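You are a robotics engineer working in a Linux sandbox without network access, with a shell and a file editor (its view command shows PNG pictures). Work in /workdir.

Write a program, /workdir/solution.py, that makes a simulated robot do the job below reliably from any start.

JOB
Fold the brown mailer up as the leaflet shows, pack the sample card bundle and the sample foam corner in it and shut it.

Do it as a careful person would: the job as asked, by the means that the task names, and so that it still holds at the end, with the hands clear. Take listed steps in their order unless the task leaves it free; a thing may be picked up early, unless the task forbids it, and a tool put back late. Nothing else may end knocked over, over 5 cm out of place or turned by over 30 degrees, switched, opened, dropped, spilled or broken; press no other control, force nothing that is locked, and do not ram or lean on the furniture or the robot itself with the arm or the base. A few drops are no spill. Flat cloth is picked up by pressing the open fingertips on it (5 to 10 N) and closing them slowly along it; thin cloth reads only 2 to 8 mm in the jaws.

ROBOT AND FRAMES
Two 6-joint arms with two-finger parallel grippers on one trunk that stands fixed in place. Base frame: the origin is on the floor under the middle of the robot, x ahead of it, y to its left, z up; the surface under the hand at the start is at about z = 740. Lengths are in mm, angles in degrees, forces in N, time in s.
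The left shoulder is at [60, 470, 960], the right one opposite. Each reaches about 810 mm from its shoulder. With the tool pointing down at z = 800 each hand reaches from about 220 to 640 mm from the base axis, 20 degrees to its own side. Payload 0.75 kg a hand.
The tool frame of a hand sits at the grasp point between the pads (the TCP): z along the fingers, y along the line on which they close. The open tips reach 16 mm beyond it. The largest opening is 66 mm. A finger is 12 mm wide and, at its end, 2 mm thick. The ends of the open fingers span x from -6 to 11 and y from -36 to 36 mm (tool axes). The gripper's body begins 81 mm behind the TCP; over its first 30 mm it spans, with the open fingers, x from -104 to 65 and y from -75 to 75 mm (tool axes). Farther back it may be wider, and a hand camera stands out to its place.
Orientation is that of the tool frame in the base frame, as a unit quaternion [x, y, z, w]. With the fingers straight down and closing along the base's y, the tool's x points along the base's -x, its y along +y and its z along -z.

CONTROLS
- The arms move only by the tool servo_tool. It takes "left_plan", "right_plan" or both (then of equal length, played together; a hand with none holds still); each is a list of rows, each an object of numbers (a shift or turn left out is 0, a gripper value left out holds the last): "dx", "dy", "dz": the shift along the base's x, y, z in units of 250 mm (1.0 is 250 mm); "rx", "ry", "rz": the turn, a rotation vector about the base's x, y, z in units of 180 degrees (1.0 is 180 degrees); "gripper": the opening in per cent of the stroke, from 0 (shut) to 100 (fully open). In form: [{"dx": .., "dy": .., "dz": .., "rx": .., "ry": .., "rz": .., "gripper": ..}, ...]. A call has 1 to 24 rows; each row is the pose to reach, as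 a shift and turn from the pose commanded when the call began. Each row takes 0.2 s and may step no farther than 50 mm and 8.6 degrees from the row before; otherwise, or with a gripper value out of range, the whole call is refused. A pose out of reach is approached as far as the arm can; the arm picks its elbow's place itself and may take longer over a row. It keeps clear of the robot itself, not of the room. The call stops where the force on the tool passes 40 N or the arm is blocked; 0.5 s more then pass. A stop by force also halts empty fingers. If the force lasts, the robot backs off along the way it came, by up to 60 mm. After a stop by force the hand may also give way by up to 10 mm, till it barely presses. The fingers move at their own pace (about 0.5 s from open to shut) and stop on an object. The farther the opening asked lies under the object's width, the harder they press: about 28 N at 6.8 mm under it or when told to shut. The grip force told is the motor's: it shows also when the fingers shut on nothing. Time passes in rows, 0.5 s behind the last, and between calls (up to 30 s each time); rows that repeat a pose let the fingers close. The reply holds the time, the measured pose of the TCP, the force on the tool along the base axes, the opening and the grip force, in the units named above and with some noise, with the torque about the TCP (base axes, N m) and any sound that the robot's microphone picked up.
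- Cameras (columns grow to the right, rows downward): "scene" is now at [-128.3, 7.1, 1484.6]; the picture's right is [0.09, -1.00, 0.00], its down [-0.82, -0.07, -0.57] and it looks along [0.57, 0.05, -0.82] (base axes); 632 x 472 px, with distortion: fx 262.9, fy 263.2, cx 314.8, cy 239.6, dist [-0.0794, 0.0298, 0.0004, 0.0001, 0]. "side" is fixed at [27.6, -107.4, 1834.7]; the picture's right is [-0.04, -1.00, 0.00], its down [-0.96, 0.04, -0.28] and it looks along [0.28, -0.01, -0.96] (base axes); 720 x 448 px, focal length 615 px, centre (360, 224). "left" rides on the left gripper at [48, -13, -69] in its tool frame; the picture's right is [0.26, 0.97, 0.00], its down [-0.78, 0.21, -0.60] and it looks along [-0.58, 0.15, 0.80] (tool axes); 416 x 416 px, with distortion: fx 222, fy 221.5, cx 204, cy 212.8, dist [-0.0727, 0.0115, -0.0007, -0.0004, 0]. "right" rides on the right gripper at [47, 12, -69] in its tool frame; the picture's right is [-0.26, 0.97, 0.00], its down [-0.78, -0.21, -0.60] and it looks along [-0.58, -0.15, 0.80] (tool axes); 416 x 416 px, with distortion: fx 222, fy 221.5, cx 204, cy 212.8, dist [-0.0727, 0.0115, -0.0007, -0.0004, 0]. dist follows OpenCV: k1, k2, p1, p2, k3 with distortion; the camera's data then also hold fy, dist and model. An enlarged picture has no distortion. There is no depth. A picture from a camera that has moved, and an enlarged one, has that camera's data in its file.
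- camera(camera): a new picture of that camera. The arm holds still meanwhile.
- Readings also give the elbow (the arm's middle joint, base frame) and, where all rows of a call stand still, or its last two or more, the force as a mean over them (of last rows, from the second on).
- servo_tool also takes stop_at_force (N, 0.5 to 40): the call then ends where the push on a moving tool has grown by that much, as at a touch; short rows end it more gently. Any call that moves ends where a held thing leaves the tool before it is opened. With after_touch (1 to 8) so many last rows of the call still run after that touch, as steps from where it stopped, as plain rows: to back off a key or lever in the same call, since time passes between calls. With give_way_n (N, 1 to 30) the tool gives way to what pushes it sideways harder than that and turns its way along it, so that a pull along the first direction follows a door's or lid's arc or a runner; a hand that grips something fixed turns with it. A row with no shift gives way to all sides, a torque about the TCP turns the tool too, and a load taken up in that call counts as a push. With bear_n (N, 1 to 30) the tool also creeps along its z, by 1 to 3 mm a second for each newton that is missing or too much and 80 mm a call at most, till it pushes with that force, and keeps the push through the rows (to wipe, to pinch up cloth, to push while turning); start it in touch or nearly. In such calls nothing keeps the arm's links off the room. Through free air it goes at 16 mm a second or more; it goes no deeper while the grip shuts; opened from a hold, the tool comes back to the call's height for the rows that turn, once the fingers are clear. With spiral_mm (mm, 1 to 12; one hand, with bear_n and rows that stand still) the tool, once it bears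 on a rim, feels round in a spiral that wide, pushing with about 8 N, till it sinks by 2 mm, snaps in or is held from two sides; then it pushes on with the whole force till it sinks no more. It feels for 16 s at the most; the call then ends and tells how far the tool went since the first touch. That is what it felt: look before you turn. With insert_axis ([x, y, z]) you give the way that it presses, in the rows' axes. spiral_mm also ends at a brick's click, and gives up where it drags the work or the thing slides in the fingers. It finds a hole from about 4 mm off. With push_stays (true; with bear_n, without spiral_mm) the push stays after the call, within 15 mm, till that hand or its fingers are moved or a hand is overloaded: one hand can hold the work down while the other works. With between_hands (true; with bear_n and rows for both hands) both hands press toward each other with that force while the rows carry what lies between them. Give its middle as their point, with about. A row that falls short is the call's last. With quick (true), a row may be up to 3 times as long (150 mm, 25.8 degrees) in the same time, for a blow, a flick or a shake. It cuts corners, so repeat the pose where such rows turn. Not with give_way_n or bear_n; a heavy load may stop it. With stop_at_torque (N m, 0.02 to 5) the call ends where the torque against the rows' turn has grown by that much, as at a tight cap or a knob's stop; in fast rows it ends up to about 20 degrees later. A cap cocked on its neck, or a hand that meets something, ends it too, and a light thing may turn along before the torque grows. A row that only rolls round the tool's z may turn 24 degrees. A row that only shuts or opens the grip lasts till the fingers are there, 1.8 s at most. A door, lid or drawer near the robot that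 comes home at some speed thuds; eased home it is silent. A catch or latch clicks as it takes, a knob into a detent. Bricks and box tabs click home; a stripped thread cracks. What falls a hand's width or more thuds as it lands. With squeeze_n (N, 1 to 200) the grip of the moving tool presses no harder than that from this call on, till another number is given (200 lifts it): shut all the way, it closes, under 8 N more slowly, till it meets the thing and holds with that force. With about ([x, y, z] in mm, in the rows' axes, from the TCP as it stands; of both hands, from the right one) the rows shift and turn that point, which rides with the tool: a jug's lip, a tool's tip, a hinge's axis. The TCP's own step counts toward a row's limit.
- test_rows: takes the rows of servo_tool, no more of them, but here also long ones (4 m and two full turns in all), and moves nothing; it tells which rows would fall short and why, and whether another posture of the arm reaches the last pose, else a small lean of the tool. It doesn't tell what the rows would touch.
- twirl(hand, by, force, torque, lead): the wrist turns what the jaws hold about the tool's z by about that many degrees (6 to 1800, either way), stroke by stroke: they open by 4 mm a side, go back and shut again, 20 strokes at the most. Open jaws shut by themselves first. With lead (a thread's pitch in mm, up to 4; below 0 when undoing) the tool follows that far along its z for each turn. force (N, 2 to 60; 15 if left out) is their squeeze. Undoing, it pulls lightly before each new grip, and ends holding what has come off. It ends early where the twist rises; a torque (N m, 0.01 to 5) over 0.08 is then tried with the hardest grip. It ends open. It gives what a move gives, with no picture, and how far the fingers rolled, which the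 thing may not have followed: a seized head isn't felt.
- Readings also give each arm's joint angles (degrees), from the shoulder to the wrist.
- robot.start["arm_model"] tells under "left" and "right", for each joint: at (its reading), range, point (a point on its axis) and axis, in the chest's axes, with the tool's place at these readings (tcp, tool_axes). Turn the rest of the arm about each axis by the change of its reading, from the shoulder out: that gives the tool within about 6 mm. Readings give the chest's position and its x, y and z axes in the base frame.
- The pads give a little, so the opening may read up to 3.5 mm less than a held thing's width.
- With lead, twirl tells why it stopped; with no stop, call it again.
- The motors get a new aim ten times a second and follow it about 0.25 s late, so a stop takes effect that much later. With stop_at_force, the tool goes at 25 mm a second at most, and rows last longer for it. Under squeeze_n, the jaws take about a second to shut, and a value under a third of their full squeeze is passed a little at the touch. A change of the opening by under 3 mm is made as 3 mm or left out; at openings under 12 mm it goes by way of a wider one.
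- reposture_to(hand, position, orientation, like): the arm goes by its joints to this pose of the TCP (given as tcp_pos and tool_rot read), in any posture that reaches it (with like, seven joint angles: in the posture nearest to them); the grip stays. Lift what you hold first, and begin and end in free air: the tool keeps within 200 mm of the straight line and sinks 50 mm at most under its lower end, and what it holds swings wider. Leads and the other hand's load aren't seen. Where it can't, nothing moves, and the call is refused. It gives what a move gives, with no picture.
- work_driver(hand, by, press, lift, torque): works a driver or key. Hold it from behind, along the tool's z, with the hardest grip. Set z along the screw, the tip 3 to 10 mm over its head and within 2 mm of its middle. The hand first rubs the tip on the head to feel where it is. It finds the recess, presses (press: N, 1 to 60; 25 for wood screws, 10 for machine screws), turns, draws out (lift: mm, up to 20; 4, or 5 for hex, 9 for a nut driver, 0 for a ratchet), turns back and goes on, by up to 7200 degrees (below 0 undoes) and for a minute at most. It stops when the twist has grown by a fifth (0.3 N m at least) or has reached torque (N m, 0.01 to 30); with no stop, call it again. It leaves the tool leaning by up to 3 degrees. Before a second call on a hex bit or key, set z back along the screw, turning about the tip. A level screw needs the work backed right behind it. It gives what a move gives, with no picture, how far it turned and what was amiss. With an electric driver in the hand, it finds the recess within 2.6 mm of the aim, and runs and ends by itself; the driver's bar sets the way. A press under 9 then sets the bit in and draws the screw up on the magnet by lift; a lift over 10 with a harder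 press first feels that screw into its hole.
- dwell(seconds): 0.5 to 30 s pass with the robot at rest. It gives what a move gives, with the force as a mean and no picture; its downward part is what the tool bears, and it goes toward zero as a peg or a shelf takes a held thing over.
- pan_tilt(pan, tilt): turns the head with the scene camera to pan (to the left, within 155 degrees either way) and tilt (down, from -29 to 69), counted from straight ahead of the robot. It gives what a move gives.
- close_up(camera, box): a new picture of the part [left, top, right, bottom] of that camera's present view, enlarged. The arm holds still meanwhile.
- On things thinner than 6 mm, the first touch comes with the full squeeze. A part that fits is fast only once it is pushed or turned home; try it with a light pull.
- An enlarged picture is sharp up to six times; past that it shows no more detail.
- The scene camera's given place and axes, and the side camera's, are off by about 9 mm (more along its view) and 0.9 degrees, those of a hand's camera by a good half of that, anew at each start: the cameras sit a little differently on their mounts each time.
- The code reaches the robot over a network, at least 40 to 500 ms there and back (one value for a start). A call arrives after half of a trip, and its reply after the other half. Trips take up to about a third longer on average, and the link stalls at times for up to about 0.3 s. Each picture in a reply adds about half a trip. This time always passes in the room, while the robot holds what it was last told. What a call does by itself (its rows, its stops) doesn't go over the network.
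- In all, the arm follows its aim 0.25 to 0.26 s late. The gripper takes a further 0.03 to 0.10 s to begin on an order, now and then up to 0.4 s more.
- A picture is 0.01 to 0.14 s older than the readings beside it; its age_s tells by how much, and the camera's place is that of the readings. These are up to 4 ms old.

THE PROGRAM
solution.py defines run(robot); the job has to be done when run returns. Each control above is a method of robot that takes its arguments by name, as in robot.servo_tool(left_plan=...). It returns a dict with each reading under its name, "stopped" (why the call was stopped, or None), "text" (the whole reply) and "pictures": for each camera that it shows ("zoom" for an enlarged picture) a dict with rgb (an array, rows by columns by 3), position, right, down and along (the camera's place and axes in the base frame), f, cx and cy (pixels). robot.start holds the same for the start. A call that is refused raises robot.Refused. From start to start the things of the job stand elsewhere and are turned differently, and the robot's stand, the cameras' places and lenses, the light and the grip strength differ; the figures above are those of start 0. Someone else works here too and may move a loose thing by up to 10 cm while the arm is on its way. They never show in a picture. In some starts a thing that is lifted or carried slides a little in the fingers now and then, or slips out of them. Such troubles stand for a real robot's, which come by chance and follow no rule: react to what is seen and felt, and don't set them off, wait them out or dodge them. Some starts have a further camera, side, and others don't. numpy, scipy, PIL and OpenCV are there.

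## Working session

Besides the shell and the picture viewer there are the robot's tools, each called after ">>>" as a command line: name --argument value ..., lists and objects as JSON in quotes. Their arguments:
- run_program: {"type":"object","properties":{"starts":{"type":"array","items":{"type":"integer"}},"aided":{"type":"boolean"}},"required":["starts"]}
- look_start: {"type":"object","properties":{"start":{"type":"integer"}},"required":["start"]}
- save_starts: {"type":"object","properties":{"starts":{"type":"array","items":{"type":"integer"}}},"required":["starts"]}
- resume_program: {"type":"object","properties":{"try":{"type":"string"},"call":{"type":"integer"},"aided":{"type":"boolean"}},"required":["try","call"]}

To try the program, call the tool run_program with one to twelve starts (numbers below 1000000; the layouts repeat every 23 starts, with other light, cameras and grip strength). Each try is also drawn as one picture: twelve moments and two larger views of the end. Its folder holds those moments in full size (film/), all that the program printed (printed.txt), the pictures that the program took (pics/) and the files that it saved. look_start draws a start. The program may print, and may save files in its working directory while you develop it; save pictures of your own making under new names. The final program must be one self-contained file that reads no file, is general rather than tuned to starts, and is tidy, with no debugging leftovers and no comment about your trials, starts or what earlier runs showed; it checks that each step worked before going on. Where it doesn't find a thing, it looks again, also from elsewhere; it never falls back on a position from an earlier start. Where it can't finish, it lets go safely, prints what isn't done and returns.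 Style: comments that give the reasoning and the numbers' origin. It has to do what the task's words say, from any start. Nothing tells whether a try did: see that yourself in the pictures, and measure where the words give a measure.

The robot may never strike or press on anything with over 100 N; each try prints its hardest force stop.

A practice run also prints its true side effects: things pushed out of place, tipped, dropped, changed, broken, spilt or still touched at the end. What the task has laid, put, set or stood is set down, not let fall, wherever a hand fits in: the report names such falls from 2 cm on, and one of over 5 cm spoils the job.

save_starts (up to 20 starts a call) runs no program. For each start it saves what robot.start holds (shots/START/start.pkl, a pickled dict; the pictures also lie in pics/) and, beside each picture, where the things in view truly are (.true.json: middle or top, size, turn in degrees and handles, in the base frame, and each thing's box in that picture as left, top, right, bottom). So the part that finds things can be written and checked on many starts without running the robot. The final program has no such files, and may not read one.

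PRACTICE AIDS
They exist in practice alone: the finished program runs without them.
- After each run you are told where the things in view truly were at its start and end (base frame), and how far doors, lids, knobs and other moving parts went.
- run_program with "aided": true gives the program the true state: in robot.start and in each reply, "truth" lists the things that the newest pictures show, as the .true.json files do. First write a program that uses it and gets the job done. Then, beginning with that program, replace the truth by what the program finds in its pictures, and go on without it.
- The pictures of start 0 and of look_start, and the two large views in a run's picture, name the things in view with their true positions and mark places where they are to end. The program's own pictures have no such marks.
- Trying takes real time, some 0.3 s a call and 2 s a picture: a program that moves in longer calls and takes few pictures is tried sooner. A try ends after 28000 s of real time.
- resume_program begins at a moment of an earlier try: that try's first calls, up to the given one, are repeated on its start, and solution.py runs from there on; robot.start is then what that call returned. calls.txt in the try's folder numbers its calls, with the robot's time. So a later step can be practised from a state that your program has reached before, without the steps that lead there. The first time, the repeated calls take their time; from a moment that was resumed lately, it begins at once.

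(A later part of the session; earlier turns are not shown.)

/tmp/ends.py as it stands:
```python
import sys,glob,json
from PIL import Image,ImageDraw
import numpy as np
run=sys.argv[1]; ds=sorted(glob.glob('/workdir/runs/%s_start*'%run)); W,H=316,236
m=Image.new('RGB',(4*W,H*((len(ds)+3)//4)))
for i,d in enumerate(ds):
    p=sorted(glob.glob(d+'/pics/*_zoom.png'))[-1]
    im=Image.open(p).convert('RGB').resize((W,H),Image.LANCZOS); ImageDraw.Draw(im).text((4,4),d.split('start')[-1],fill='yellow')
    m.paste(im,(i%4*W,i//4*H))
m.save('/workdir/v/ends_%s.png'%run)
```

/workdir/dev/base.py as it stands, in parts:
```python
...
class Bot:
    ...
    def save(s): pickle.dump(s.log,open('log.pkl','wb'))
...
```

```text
truly, at the end (base frame, mm): brown mailer middle [351.0, 7.0, 741.0], turned -90.0 degrees; sample card bundle middle [353.0, 44.0, 751.0], turned -91.0 degrees; brown mailer inside top [355.0, 7.0, 743.0], turned -90.0 degrees; sample foam corner middle [345.0, -17.0, 751.0], turned -89.0 degrees; brown mailer left wall top middle [350.0, 98.0, 804.0], turned to 93.8 degrees (shut 90.0, open 0.0); brown mailer right wall top middle [352.0, -83.0, 804.0], turned to 93.9 degrees (shut 90.0, open 0.0); brown mailer left outer wall middle [350.0, 101.0, 773.0], turned to 89.6 degrees (shut 90.0, open 0.0); brown mailer left front ear middle [318.0, 97.0, 772.0], turned to 89.5 degrees (shut 90.0, open 0.0); brown mailer left inner wall middle [350.0, 94.0, 773.0], turned to 85.6 degrees (shut 90.0, open 0.0); brown mailer left back ear middle [381.0, 98.0, 771.0], turned to 89.5 degrees (shut 90.0, open 0.0); brown mailer right outer wall middle [352.0, -86.0, 773.0], turned to 89.6 degrees (shut 90.0, open 0.0); brown mailer right front ear middle [320.0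, -83.0, 772.0], turned to 89.5 degrees (shut 90.0, open 0.0); brown mailer left lid wing middle [351.0, 84.0, 780.0], turned to 103.2 degrees (shut 90.0, open 0.0); brown mailer right inner wall middle [352.0, -79.0, 773.0], turned to 85.4 degrees (shut 90.0, open 0.0); brown mailer right lid wing middle [353.0, -73.0, 779.0], turned to 94.9 degrees (shut 90.0, open 0.0); brown mailer right back ear middle [383.0, -82.0, 771.0], turned to 89.5 degrees (shut 90.0, open 0.0)
truly, parts that move: brown mailer right back ear turns from 90 (shut) to 0 (open) degrees: 0 at the start, -3 to 157.4 on the way, 89.5 at the end; brown mailer right outer wall turns from 90 (shut) to 0 (open) degrees: -0 at the start, -0 to 90.6 on the way, 89.6 at the end; brown mailer right wall top turns from 90 (shut) to 0 (open) degrees: 0 at the start, -0.3 to 95.1 on the way, 93.9 at the end; brown mailer right inner wall turns from 90 (shut) to 0 (open) degrees: 0 at the start, 0 to 129.4 on the way, 85.4 at the end; brown mailer back wall turns from 90 (shut) to 0 (open) degrees: -0 at the start, -0.2 to 128.9 on the way, 91.1 at the end; brown mailer right lid wing turns from 90 (shut) to 0 (open) degrees: 0 at the start, -4.9 to 172 on the way, 94.9 at the end; brown mailer right front ear turns from 90 (shut) to 0 (open) degrees: -0 at the start, -46.7 to 167.7 on the way, 89.5 at the end; brown mailer lid turns from 90 (shut) to 0 (open) degrees: -0 at the start, -19.5 to 91.4 on the way, 91.3 at the end
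The mailer is folded, packed and shut.

start 731417: the program ran to its end; ended at 1384 s after 750 calls; force stops 1, the hardest at 40 N; side effects: none; picture: runs/128_start731417/film.png
truly, at the start (base frame, mm): brown mailer middle [248.0, 89.0, 741.0], turned -111.0 degrees; sample card bundle middle [371.0, 436.0, 748.0], turned 152.0 degrees; brown mailer inside top [252.0, 88.0, 743.0], turned -111.0 degrees; sample foam corner middle [351.0, -303.0, 748.0], turned -146.0 degrees; brown mailer right lid wing middle [374.0, -71.0, 741.0], turned to 0.0 degrees (shut 90.0, open 0.0); brown mailer right back ear middle [288.0, -49.0, 741.0], turned to 0.0 degrees (shut 90.0, open 0.0); brown mailer lid middle [411.0, 28.0, 741.0], turned to -0.0 degrees (shut 90.0, open 0.0); brown mailer back wall middle [330.0, 58.0, 741.0], turned to -0.0 degrees (shut 90.0, open 0.0); brown mailer right outer wall middle [204.0, -28.0, 741.0], turned to -0.0 degrees (shut 90.0, open 0.0); brown mailer right wall top middle [192.0, -61.0, 741.0], turned to 0.0 degrees (shut 90.0, open 0.0); brown mailer tuck flap middle [489.0, -1.0, 741.0], turned to -0.0 degrees (shut 90.0, open 0.0); brown mailer right inner wall middle [180.0, -93.0, 741.0], turned to 0.0 degrees (shut 90.0, open 0.0); brown mailer left wall top middle [304.0, 239.0, 741.0], turned to 0.0 degrees (shut 90.0, open 0.0); brown mailer left inner wall middle [316.0, 271.0, 741.0], turned to 0.0 degrees (shut 90.0, open 0.0); brown mailer left outer wall middle [292.0, 206.0, 741.0], turned to -0.0 degrees (shut 90.0, open 0.0); brown mailer left back ear middle [369.0, 166.0, 741.0], turned to 0.0 degrees (shut 90.0, open 0.0)
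truly, at the end (base frame, mm): brown mailer middle [348.0, 3.0, 741.0], turned -90.0 degrees; sample card bundle middle [349.0, 43.0, 751.0], turned 86.0 degrees; brown mailer inside top [352.0, 3.0, 743.0], turned -90.0 degrees; sample foam corner middle [344.0, -18.0, 751.0], turned -94.0 degrees; brown mailer left wall top middle [348.0, 94.0, 804.0], turned to 93.6 degrees (shut 90.0, open 0.0); brown mailer right wall top middle [347.0, -87.0, 804.0], turned to 93.9 degrees (shut 90.0, open 0.0); brown mailer left outer wall middle [348.0, 97.0, 773.0], turned to 89.6 degrees (shut 90.0, open 0.0); brown mailer left front ear middle [316.0, 94.0, 772.0], turned to 89.5 degrees (shut 90.0, open 0.0); brown mailer right outer wall middle [347.0, -90.0, 773.0], turned to 89.6 degrees (shut 90.0, open 0.0); brown mailer left inner wall middle [348.0, 90.0, 773.0], turned to 85.7 degrees (shut 90.0, open 0.0); brown mailer right inner wall middle [347.0, -83.0, 773.0], turned to 85.4 degrees (shut 90.0, open 0.0); brown mailer left back ear middle [379.0, 93.0, 771.0], turned to 89.5 degrees (shut 90.0, open 0.0); brown mailer right lid wing middle [348.0, -77.0, 779.0], turned to 93.1 degrees (shut 90.0, open 0.0); brown mailer left lid wing middle [349.0, 80.0, 780.0], turned to 103.2 degrees (shut 90.0, open 0.0); brown mailer right back ear middle [378.0, -87.0, 771.0], turned to 89.5 degrees (shut 90.0, open 0.0); mailer leaflet middle [611.0, -228.0, 873.0], turned -95.0 degrees
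truly, parts that move: brown mailer right lid wing turns from 90 (shut) to 0 (open) degrees: 0 at the start, -3.1 to 172 on the way, 93.1 at the end; brown mailer right back ear turns from 90 (shut) to 0 (open) degrees: 0 at the start, -4.8 to 157.3 on the way, 89.5 at the end; brown mailer lid turns from 90 (shut) to 0 (open) degrees: -0 at the start, -12.4 to 91.4 on the way, 91.4 at the end; brown mailer back wall turns from 90 (shut) to 0 (open) degrees: -0 at the start, -0.1 to 122.5 on the way, 91 at the end; brown mailer right outer wall turns from 90 (shut) to 0 (open) degrees: -0 at the start, -0 to 90.6 on the way, 89.6 at the end; brown mailer right wall top turns from 90 (shut) to 0 (open) degrees: 0 at the start, -12.7 to 95 on the way, 93.9 at the end; brown mailer tuck flap turns from 90 (shut) to 0 (open) degrees: -0 at the start, -0 to 123.9 on the way, 88.2 at the end; brown mailer right inner wall turns from 90 (shut) to 0 (open) degrees: 0 at the start, -0.1 to 129.1 on the way, 85.4 at the end
The mailer is folded, packed and shut.
```

```bash
cd /workdir; cmp solution.py /tmp/solution_127.py && echo same; python3 /tmp/ends.py 128; ls runs/128_start612 | head -30; ls runs/128_start612/film; cat runs/128_start612/printed.txt | head -50; ls runs/128_start612/pics | wc -l
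```

```text
same
calls.txt
film
film.png
pics
printed.txt
solution.py
00_0s.png
01_65s.png
02_139s.png
03_264s.png
04_515s.png
05_708s.png
06_973s.png
07_1211s.png
08_1511s.png
09_1645s.png
10_1926s.png
11_2142s.png
The mailer is folded, packed and shut.
318
```

View /workdir/v/ends_128.png

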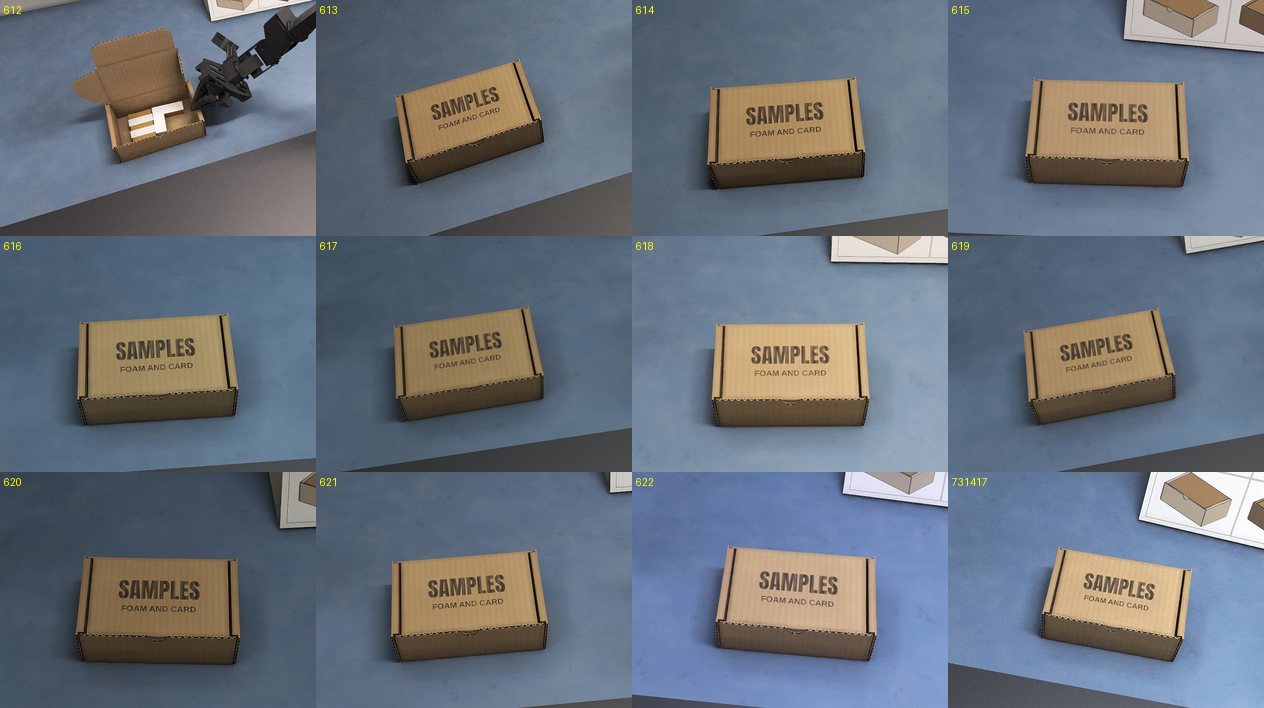

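View /workdir/runs/128_start612/film.png

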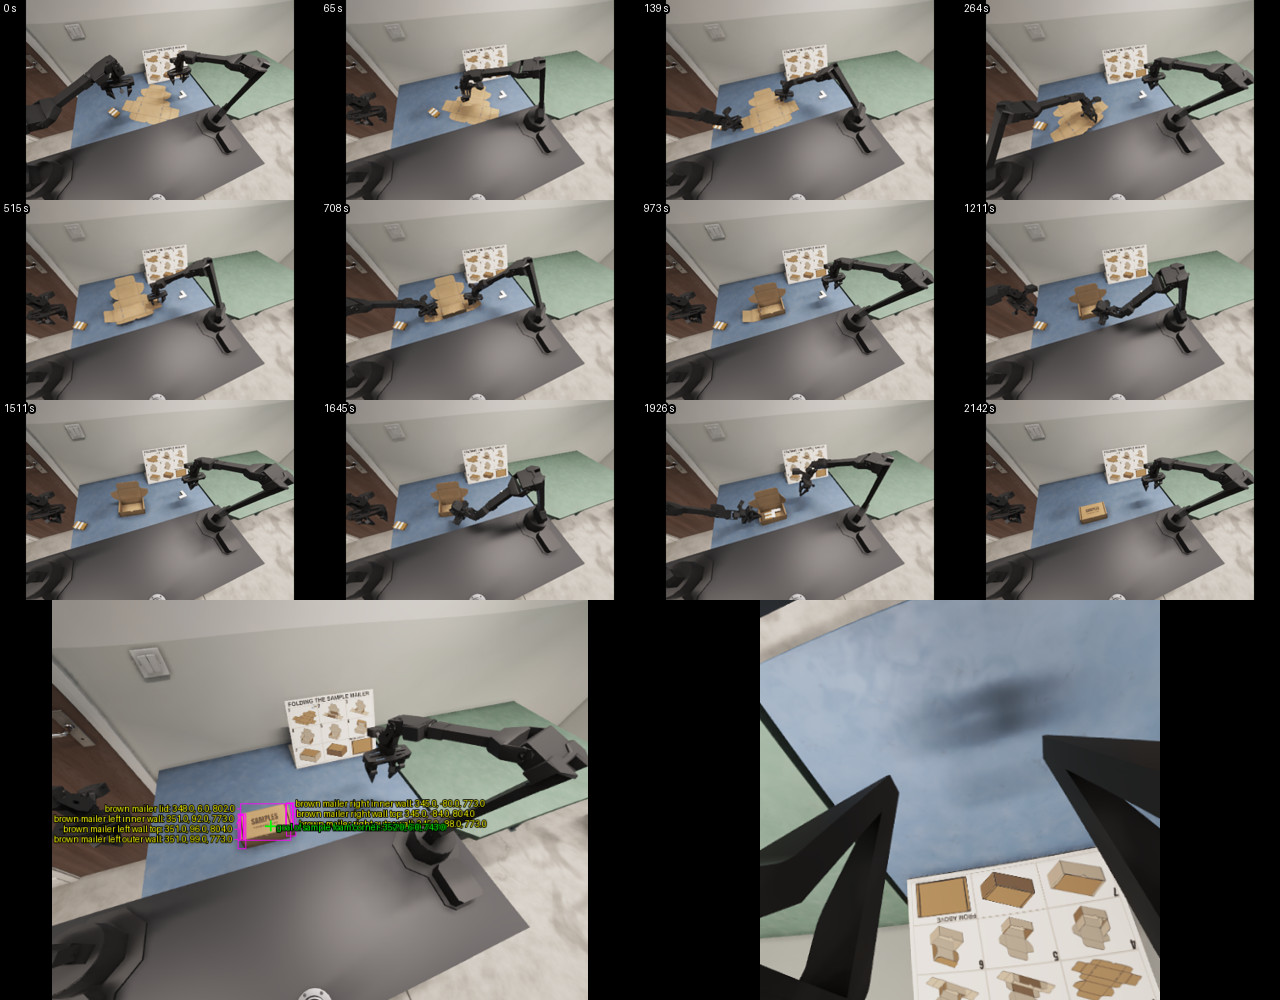

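```bash
cd /workdir; ls runs/128_start612/pics | grep -v json | tr '\n' ' '; echo; wc -l runs/128_start612/calls.txt; head -5 runs/128_start612/calls.txt | cut -c1-300; grep -n -i 'stop' runs/128_start612/calls.txt | cut -c1-200 | head -20
```

```text
000_left.png 000_right.png 000_scene.png 000_side.png 003_scene.png 004_scene.png 005_zoom.png 007_left.png 010_left.png 013_left.png 015_left.png 018_left.png 020_left.png 023_left.png 025_left.png 028_left.png 030_left.png 034_right.png 037_right.png 039_right.png 042_right.png 044_right.png 047_right.png 049_right.png 052_right.png 054_right.png 057_right.png 059_scene.png 060_zoom.png 061_scene.png 062_zoom.png 063_zoom.png 067_left.png 086_zoom.png 088_zoom.png 089_zoom.png 090_zoom.png 091_zoom.png 1001_zoom.png 1003_right.png 1008_zoom.png 1030_zoom.png 1033_right.png 106_zoom.png 107_scene.png 108_zoom.png 122_zoom.png 135_zoom.png 154_zoom.png 173_zoom.png 194_zoom.png 213_zoom.png 218_zoom.png 242_zoom.png 253_zoom.png 264_zoom.png 280_zoom.png 297_zoom.png 302_zoom.png 324_zoom.png 329_zoom.png 350_zoom.png 354_zoom.png 374_zoom.png 385_zoom.png 389_zoom.png 404_zoom.png 409_zoom.png 424_zoom.png 435_zoom.png 439_zoom.png 454_zoom.png 455_zoom.png 488_zoom.png 489_zoom.png 490_scene.png 491_zoom.png 492_zoom.png 493_scene.png 494_zoom.png 495_zoom.png 496_scene.png 497_zoom.png 501_zoom.png 505_zoom.png 510_zoom.png 556_zoom.png 557_zoom.png 558_zoom.png 559_zoom.png 560_zoom.png 566_zoom.png 598_zoom.png 599_zoom.png 600_zoom.png 601_zoom.png 602_zoom.png 607_zoom.png 640_zoom.png 641_zoom.png 642_zoom.png 643_zoom.png 644_zoom.png 649_zoom.png 682_zoom.png 683_zoom.png 684_zoom.png 685_zoom.png 686_zoom.png 700_zoom.png 701_scene.png 702_zoom.png 712_zoom.png 722_zoom.png 723_scene.png 724_zoom.png 734_zoom.png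 735_scene.png 736_zoom.png 746_zoom.png 747_scene.png 748_zoom.png 758_zoom.png 759_scene.png 760_zoom.png 765_zoom.png 798_zoom.png 799_zoom.png 800_zoom.png 801_zoom.png 805_zoom.png 809_zoom.png 819_zoom.png 820_zoom.png 821_zoom.png 822_zoom.png 825_left.png 835_zoom.png 836_zoom.png 837_zoom.png 841_left.png 852_left.png 858_zoom.png 865_left.png 871_left.png 876_zoom.png 877_zoom.png 878_zoom.png 881_right.png 896_right.png 901_zoom.png 908_right.png 914_right.png 919_zoom.png 921_right.png 926_zoom.png 949_zoom.png 951_right.png 956_zoom.png 
967 runs/128_start612/calls.txt
1 2.7 s reposture_to
2 4.2 s reposture_to
3 4.6 s camera
4 5.3 s camera
5 6.5 s close_up
```

```bash
cd /workdir; python3 - <<'E'
from PIL import Image, ImageDraw
d='runs/128_start612/pics/'
ns=['510','556','560','598','602','640','644','682','686','700','758','798','801','819','919','949','956','1001','1008','1030']
W,H=380,285
im=Image.new('RGB',(W*4,H*5))
for i,n in enumerate(ns):
    a=Image.open(d+n+'_zoom.png').convert('RGB').resize((W,H))
    ImageDraw.Draw(a).text((3,3),n,fill=(255,255,0))
    im.paste(a,((i%4)*W,(i//4)*H))
im.save('v/chk612.png')
Image.open(d+'1030_zoom.png').save('v/chk612_end.png')
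E
```

```text
(no output)
```

View /workdir/v/chk612.png

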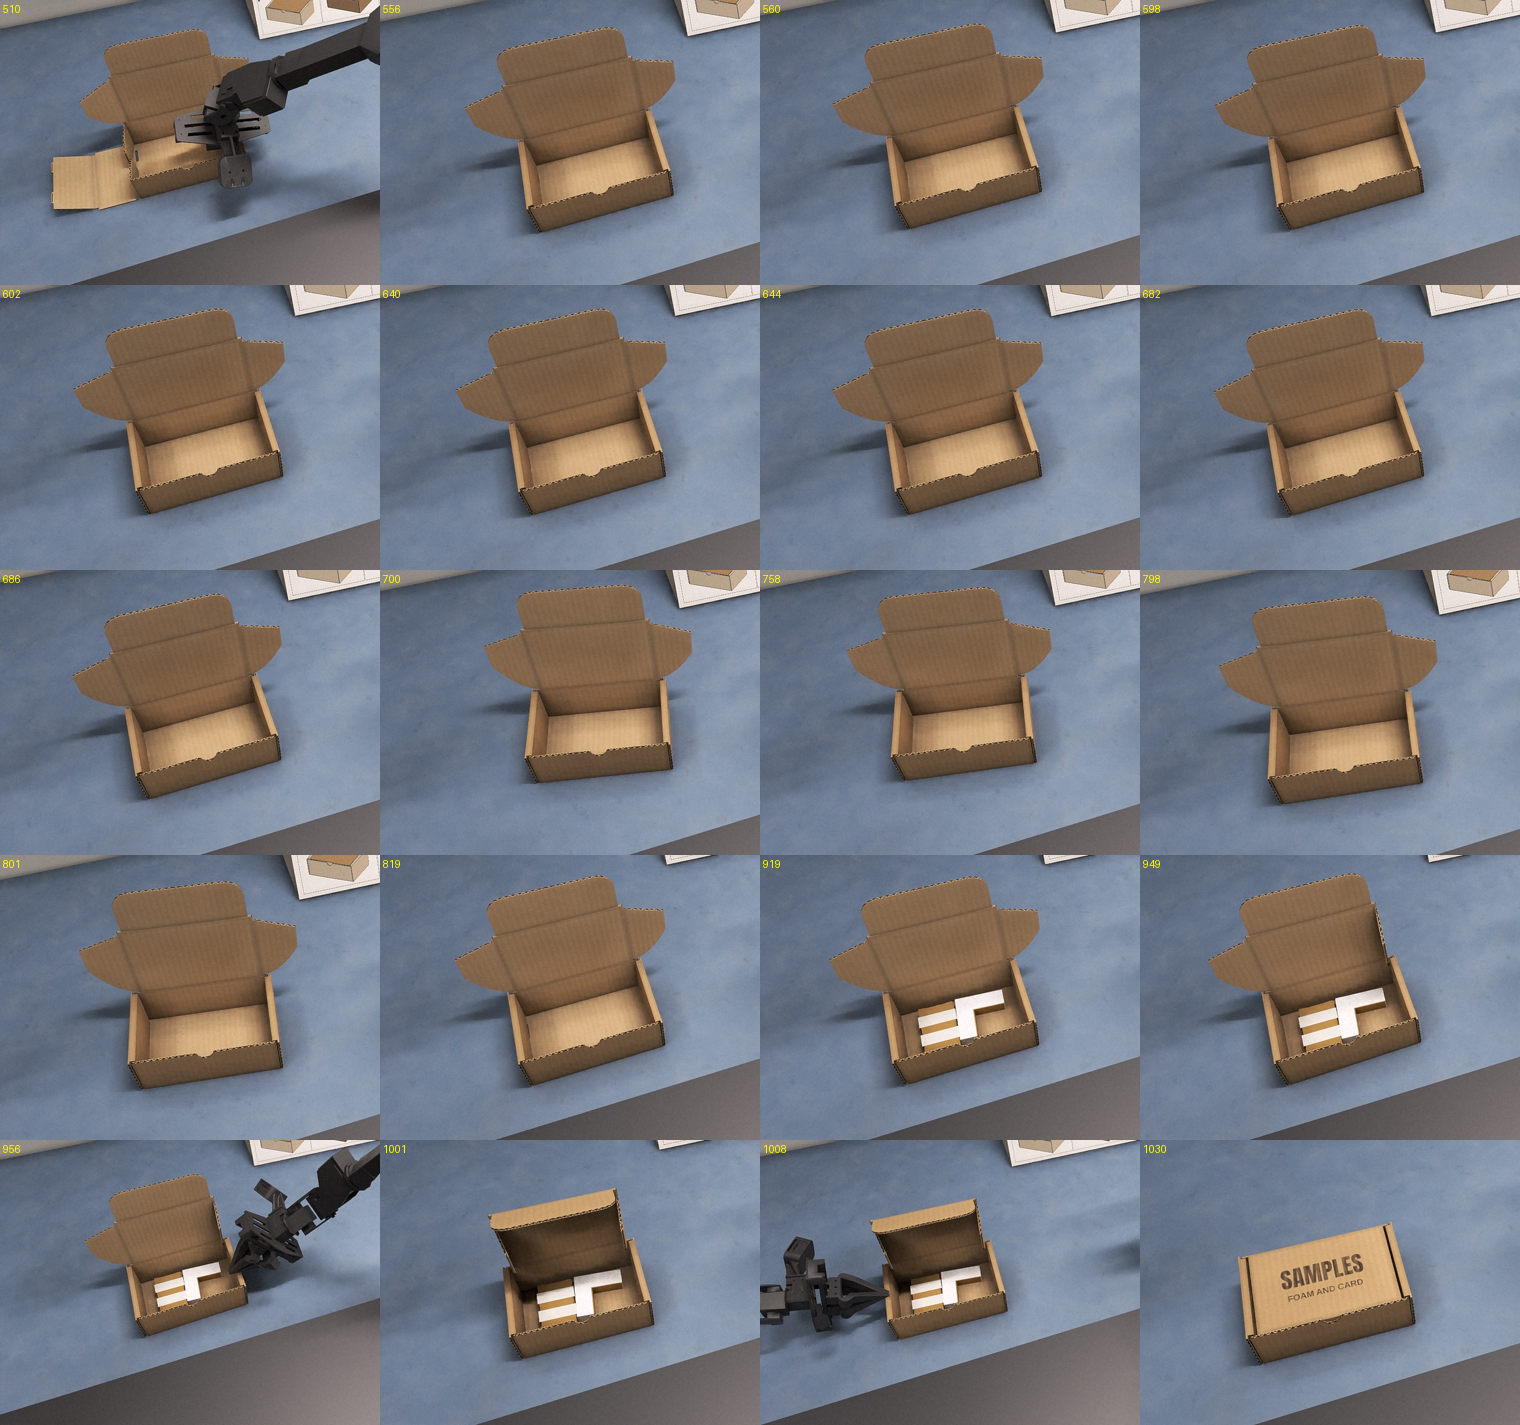

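```bash
cd /workdir; ls src; cat src/j_job*; 
```

```text
a_geom.py
b_model.py
c_vision.py
d_arm.py
e_find.py
f_cell.py
g_hands.py
h_fold.py
i_pack.py
j_job.py
# ---------------------------------------------------------------- the job
def swept(stations):
    """Points of the flat blank's outline as it is slid through some places."""
    corners = np.vstack([panel['outline'] for panel in PANELS.values()]) @ np.eye(2, 3)
    return np.vstack([a.toward(b, part).world(corners)
                      for a, b in zip(stations, stations[1:]) for part in np.linspace(0.15, 1, 7)])


class Job(Packer):
    """The steps of the job, each with its check and its repeats."""

    def __init__(self, robot):
        super().__init__(robot)
        self.for_back = self.for_front = self.for_ears = self.for_box = None      # where the mailer is worked on

    def work_place(self, x, y, yaw, footholds):
        """The place nearest to x, y at which the fingertips find the table under the given spots of the mailer."""
        def cost(place):
            short = 6 - depth_in(self.room.table, place.world([(*spot, 0) for spot in footholds])).min()
            return 20 * max(short, 0) + 2 * abs(place.x - x) + abs(place.y - y)

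        return min((Mailer(x + dx, y + dy, yaw) for dx in range(0, 31, 10) for dy in range(-100, 1, 10)), key=cost)

    def route(self, goal):
        """Places to slide the blank through so that its lid passes the leaflet."""
        start = self.mailer
        routes = [[goal]] + [[Mailer(start.x, y, yaw), goal]
                             for y in (goal.y, goal.y + 45) for yaw in (start.yaw, goal.yaw)]
        return max(routes, key=lambda route: min(self.room.off_leaflet(swept([start] + route)), 10) - 2 * len(route))

    def clear(self):
        """Takes both hands off the mailer and to rest."""
        for hand in HANDS:
            if self.arm[hand].push.any():
                self.let_go(hand)
        self.rest(*HANDS)

    def attempt(self, act, place=None):
        """Does a step with the mailer in its place, anew if it was moved meanwhile, and takes the hands away.

        One stop may be the joints' friction; at the second the step is broken off. Returns whether it was carried out.
        """
        for _ in range(4):
            trouble, done, self.patience = None, False, 1
            try:
                if place:
                    self.place(place)
                done = act() is not False
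            except (Moved, Blocked) as reason:
                trouble = reason
            self.patience = np.inf
            if trouble:
                self.say('TROUBLE', trouble)
                self.retreat()
            self.clear()
            if not isinstance(trouble, Moved):
                return done
            self.look()
        raise trouble

    def crease(self, name, least, expected, place, act, tries=4):
        """Works a crease, with the mailer in its place, until it is seen to stay folded by at least so much."""
        while self.mailer.folds[name] < least:
            if tries == 0:
                raise Failed(f'the {name} panel does not stay folded')
            tries -= 1
            self.look(expected if self.attempt(act, place) else {}, [name])

    def loosen(self, name, least, most, hand, place, crease, outward, camera, span):
        """Lifts a flat panel toward most degrees, again and again, until it stays far enough up for a finger."""
        misses = 0

        def act():
            nonlocal misses
            # The outer finger has only 2 mm to spare beside the panel, so each miss moves the aim farther out.
            spot = np.array(crease) + 1.5 * (misses % 4) * np.array(outward)
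            tilt = min(54, most - max(self.mailer.folds[name], 0))      # keeps the hand's body 20 mm up
            misses += not self.first_lift(hand, self.grip_at(spot, outward, camera), span, tilt)

        self.crease(name, least, {name: least + 5}, place, act, 9)

    def make_space(self):
        """Chooses the work places and takes the two things out of the mailer's way to them.

        At these places both arms reach the parts in hand with the gripper clear of the robot's deck. For the back wall
        the mailer is turned so that the left arm gets behind the lid; later its front wall faces the robot.
        """
        self.for_back = self.work_place(338, 112, -65, [(60, -120), (-150, 178)])
        self.for_front = self.work_place(395, 10, -90, [(-232, -26), (232, -26), (-125, -95), (125, -95)])
        self.for_box = self.work_place(345, self.for_front.y, -90, [(-235, 0), (235, 0)])
        self.for_ears = Mailer(self.for_box.x - 7, self.for_box.y, -94)
        lying = swept([self.mailer] + self.route(self.for_back))
        later = swept([self.for_back, self.for_front, self.for_box])
        for name in PACKING:
            self.put_aside(name, np.vstack([lying, later[later[:, 0] < 540]]))      # by then the lid is raised
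        self.look()
        for place in self.route(self.for_back)[:-1]:
            self.place(place, 25)

    def raise_back_wall(self):
        def act():
            self.hold('right', (75, -41), aim([-0.75, 0, -1], [0, -1, 0]))
            if self.mailer.folds['back'] < 16:
                self.hook_lid()
            self.fold_back()

        # The front wall's first lift needs the room that the lid will take.
        self.loosen('front', 22, 68, 'left', self.for_back, (60, -HALF_Y), (0, -1), [-1, 0, 0], 63)
        self.loosen('left wing', 10, 45, 'left', self.for_back, (-82, 178), (-1, 0), [0, 1, 0], 56)
        # The lid's weight keeps the wall leaning until the side walls catch its ears.
        self.crease('back', 44, {'back': 58}, self.for_back, act)

    def raise_front_wall(self):
        def act():
            self.hold('right', (76, 20), aim([-0.75, 0.05, -1], [1, 0, 0]), 19)
            if self.mailer.folds['front'] > 42 or self.raise_front('left'):
                self.overfold_front('left')

        # The first lifts of the inner walls need the room that the ears will take.
        for hand, s in SIDE.items():
            self.loosen(f'{hand} inner', 14, 60, hand, self.for_front, (s * 163.1, -26), (s, 0), [0, -1, 0], 63)
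        # Leaning out by over 18 degrees, the wall would hold its ears too high for the side walls to roll over.
        expected = {'front': 84, 'left front ear': -30, 'right front ear': -30}
        self.crease('front', 72, expected, self.for_front, act)

    def fold_ear(self, hand, wall, spot, R):
        """Folds one ear while the other hand pins the base at a spot."""
        place, fold = (self.for_front, self.fold_front_ear) if wall == 'front' else (self.for_ears, self.fold_back_ear)

        def act():
            self.hold(OTHER[hand], spot, R)
            fold(hand)

        ear = f'{hand} {wall} ear'
        self.crease(ear, 68, {ear: 86}, place, act)

    def fold_ears(self):
        """The pinning hand keeps as far from the working one as the ears already folded allow."""
        from_left = aim([0.75, 0, -1], [-0.87, -0.5, 0])
        self.fold_ear('left', 'front', (66, 5), aim([-0.7, 0, -1], [1, 0, 0]))
        self.fold_ear('right', 'front', (-75, 30), from_left)
        self.fold_ear('right', 'back', (-75, 30), from_left)
        self.fold_ear('left', 'back', (20, 0), aim([-0.2, 0, -1], [-1, 0, 0]))

    def lock_side(self, hand, roll, get_ready=lambda: None):
        """Rolls a side wall in and seats its tabs, until it is seen to stay upright with the hands off."""
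        outer, top, inner = (f'{hand} {part}' for part in ('outer', 'top', 'inner'))
        upright = dict.fromkeys((outer, top, inner, 'front', 'back', f'{hand} front ear', f'{hand} back ear'), 90)

        def act():
            # Under a wall that has sprung back there is no room for a finger to slide the mailer by.
            self.place(self.for_front, 12 if self.mailer.folds[top] < 20 else 40)
            roll()
            self.seat_side(hand)
            self.shift(hand, 0 * UP, OPEN)
            self.shift(hand, [0, -20, 90])

        for _ in range(5):
            get_ready()
            # A wall that is not locked springs back, its top strip creased or not, and so does the back wall.
            back = min(self.mailer.folds['back'] + 8, 90)
            sprung = [{outer: 50, top: 39, inner: 71, 'back': back}, {outer: 50, top: 2, inner: 64, 'back': back}]
            self.attempt(act)
            if self.look_among([upright, {}] + sprung, [f'{hand} wing']) is upright:
                # The tabs have caught; a push on the middle of the wall takes them right home.
                self.attempt(lambda: self.hold_wall(hand, -10, 24))
                self.look(upright)
                return
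            self.look({}, [outer, 'back'])
        raise Failed(f'the {hand} wall is not locked')

    def lock_right_side(self):
        def lift():
            self.hold('left', (-25, 0), aim([0.22, 0, -1], [1, -0.2, 0]), 22)
            self.raise_side('right', 88)

        def get_ready():
            # The back ear stands out over the wall. Coming down, it slides inward on a slope of over 30 degrees, but
            # sticks on a flatter one and pins the wall down.
            self.crease('right outer', 26, {'right outer': 40}, self.for_front, lift)
            self.look({}, ['back'])

        def roll():
            # The back ear only goes into the wall if the back wall is held upright.
            self.clamp_ear('left')
            self.roll_side('right')
            self.shift('left', 0 * UP, 30)
            self.shift('left', [0, -25, 110])

        self.lock_side('right', roll, get_ready)

    def lock_left_side(self):
        def roll():
            self.hold('right', (46, 2), aim([-0.22, 0.28, -1], [0, 1, 0]), 24)
            if self.mailer.folds['left outer'] < 24:
                # The wing, which was bent to lift the lid by, would now be in the wall's way.
                if self.mailer.folds['left wing'] > 6:
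                    self.turn_wing('left', -14, 0)
                self.raise_side('left', 76)
                self.mailer = self.mailer.but({'left outer': 32})
            self.roll_side('left')
            # Up between the walls and out past the lid.
            self.shift('right', [4, 0, 14], step=6, free=False)
            self.shift('right', [25, -15, 75])
            self.shift('right', [60, -40, 20])

        self.lock_side('left', roll)

    def pack_both(self):
        """The two things are 123 mm wide together and must end between the wings' lower edges, at X = -68 and 74.

        The open fingers cannot put the bundle that far left, nor the foam right against it, so each is pushed there.
        """
        self.place(self.for_box)
        for name, end, limit in (('card bundle', -9.5, -30), ('foam corner', 16, 32)):
            self.push_left(self.pack(name, self.for_box), end, limit)
            self.lift_off(PACKING[name][0])

    def survey_lid(self, expected):
        """Measures the lid, its flap and its wings by their silhouettes; returns the scene camera's view.

        From the front a leaning lid looks like a folded flap, so the right hand's camera adds a view from the side.
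        A wing that is folded far enough shows in neither, and keeps its expected angle unless it is seen to stand out.
        """
        front = self.look(expected)
        self.swing(right=self.way([265, -10, 300], aim([-0.15, 0, -1], [1, 0, 0]), OPEN))
        side = self.hand_view('right')
        side = View(side.data, white_balance(side)).at(side.position, side.axes)
        self.rest('right')
        self.mailer = fit_lid([front, side], self.mailer)
        self.say('lid', *[self.mailer.folds[name] for name in carried('lid')])
        return front

    def crease_lid(self):
        """Does whatever is still to do until the lid stands upright with its wings and its flap folded in."""
        def upright():
            self.hold_edge('left', -10, 18)
            self.open_lid('right')

        def wing(hand):
            self.hold_wall(OTHER[hand], -20, 20)
            # Turned to 110 degrees, a wing springs back to 58, where the pinch can take it up.
            if self.mailer.folds[f'{hand} wing'] < 48 and not self.turn_wing(hand, 110, 58):
                return False
            pinched = self.pinch_wing(hand)
            if pinched and hand == 'left':           # the pinch steadies the lid for its flap
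                self.touch('left', Way(*self.arm['left'].pose(), 0, -7 * UP))
                self.let_go('right')
                self.fold_flap('right')
                self.rest('right')
            self.release_wing(hand)
            return pinched

        for _ in range(8):
            folds = self.mailer.folds
            # A wing short of a right angle would come down on the side wall instead of inside it.
            if folds['lid'] > 20:
                act, expected = upright, {}
            elif folds['right wing'] < 85:
                act, expected = functools.partial(wing, 'right'), {'right wing': 95}
            elif folds['left wing'] < 85 or folds['flap'] < 48:
                act, expected = functools.partial(wing, 'left'), {'left wing': 102}
            else:
                return
            self.survey_lid(expected if self.attempt(act, self.for_box) else {})
        raise Failed('the wings and the flap do not stay folded')

    def fold_wings(self):
        self.survey_lid({'left wing': 0, 'right wing': 0})
        self.crease_lid()

    def is_flush(self, view):
        """Shut, the top is one evenly lit plane right up to the front wall.

        The flap of a lid that is 6 mm ajar shows as a strip half as bright as the top.
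        """
        top = [[(X, Y, 66) for X in range(-70, 71, 2)] for Y in range(-51, 47, 2)]
        # A high percentile of each row passes over the print.
        rows = np.percentile(sample(view.bright, view.project(self.mailer.world(top))), 80, axis=1)
        self.say('flush?', rows.min() / rows.max())
        return rows.min() > 0.8 * rows.max()

    def shut(self):
        """Shuts the lid until it is seen to stay flush, with flap and wings inside, after the hands have left."""
        def tuck():
            self.hold_edge('left', -10, 18)
            self.shut_lid('right')

        tucked = False
        for _ in range(5):
            if tucked:                               # the flap is inside, so a push on the lid is all that is missing
                self.attempt(lambda: self.hold('right', (10, -30, 66), aim([-0.2, 0, -1], [1, 0, 0]), 22))
            else:
                self.crease_lid()
                self.attempt(tuck, self.for_box)
            view = self.survey_lid({'flap': 90})
            folds = self.mailer.folds
            tucked = folds['lid'] > 66 and min(folds[name] for name in carried('lid')[1:]) > 70
            if tucked and folds['lid'] > 84 and self.is_flush(view):
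                return
        raise Failed('the lid is not shut')

    def steps(self):
        return [('cal', 'finding the mailer', self.prepare),
                ('space', 'making room', self.make_space),
                ('back', 'raising the back wall', self.raise_back_wall),
                ('front', 'raising the front wall', self.raise_front_wall),
                ('ears', 'folding the ears in', self.fold_ears),
                ('right', 'locking the right wall', self.lock_right_side),
                ('left', 'locking the left wall', self.lock_left_side),
                ('packed', 'packing the card bundle and the foam corner', self.pack_both),
                ('wings', 'folding the wings and the flap in', self.fold_wings),
                ('shut', 'shutting the lid', self.shut)]

    def back_off(self):
        """Lets go by undoing the last moves, which also puts back what a hand carries, and takes the hands away."""
        self.patience = np.inf
        with contextlib.suppress(Failed, self.robot.Refused):
            self.retreat()
            self.clear()


def run(robot):
    job = Job(robot)
    steps = job.steps()
    for number, (_, _, step) in enumerate(steps):
        try:
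            step()
        except Exception as reason:                  # whatever went wrong, the hands must not stay on the work
            job.back_off()
            print(f'Stopped: {reason}. Not done:', ', '.join(title for _, title, _ in steps[number:]) + '.')
            return
    print('The mailer is folded, packed and shut.')
```

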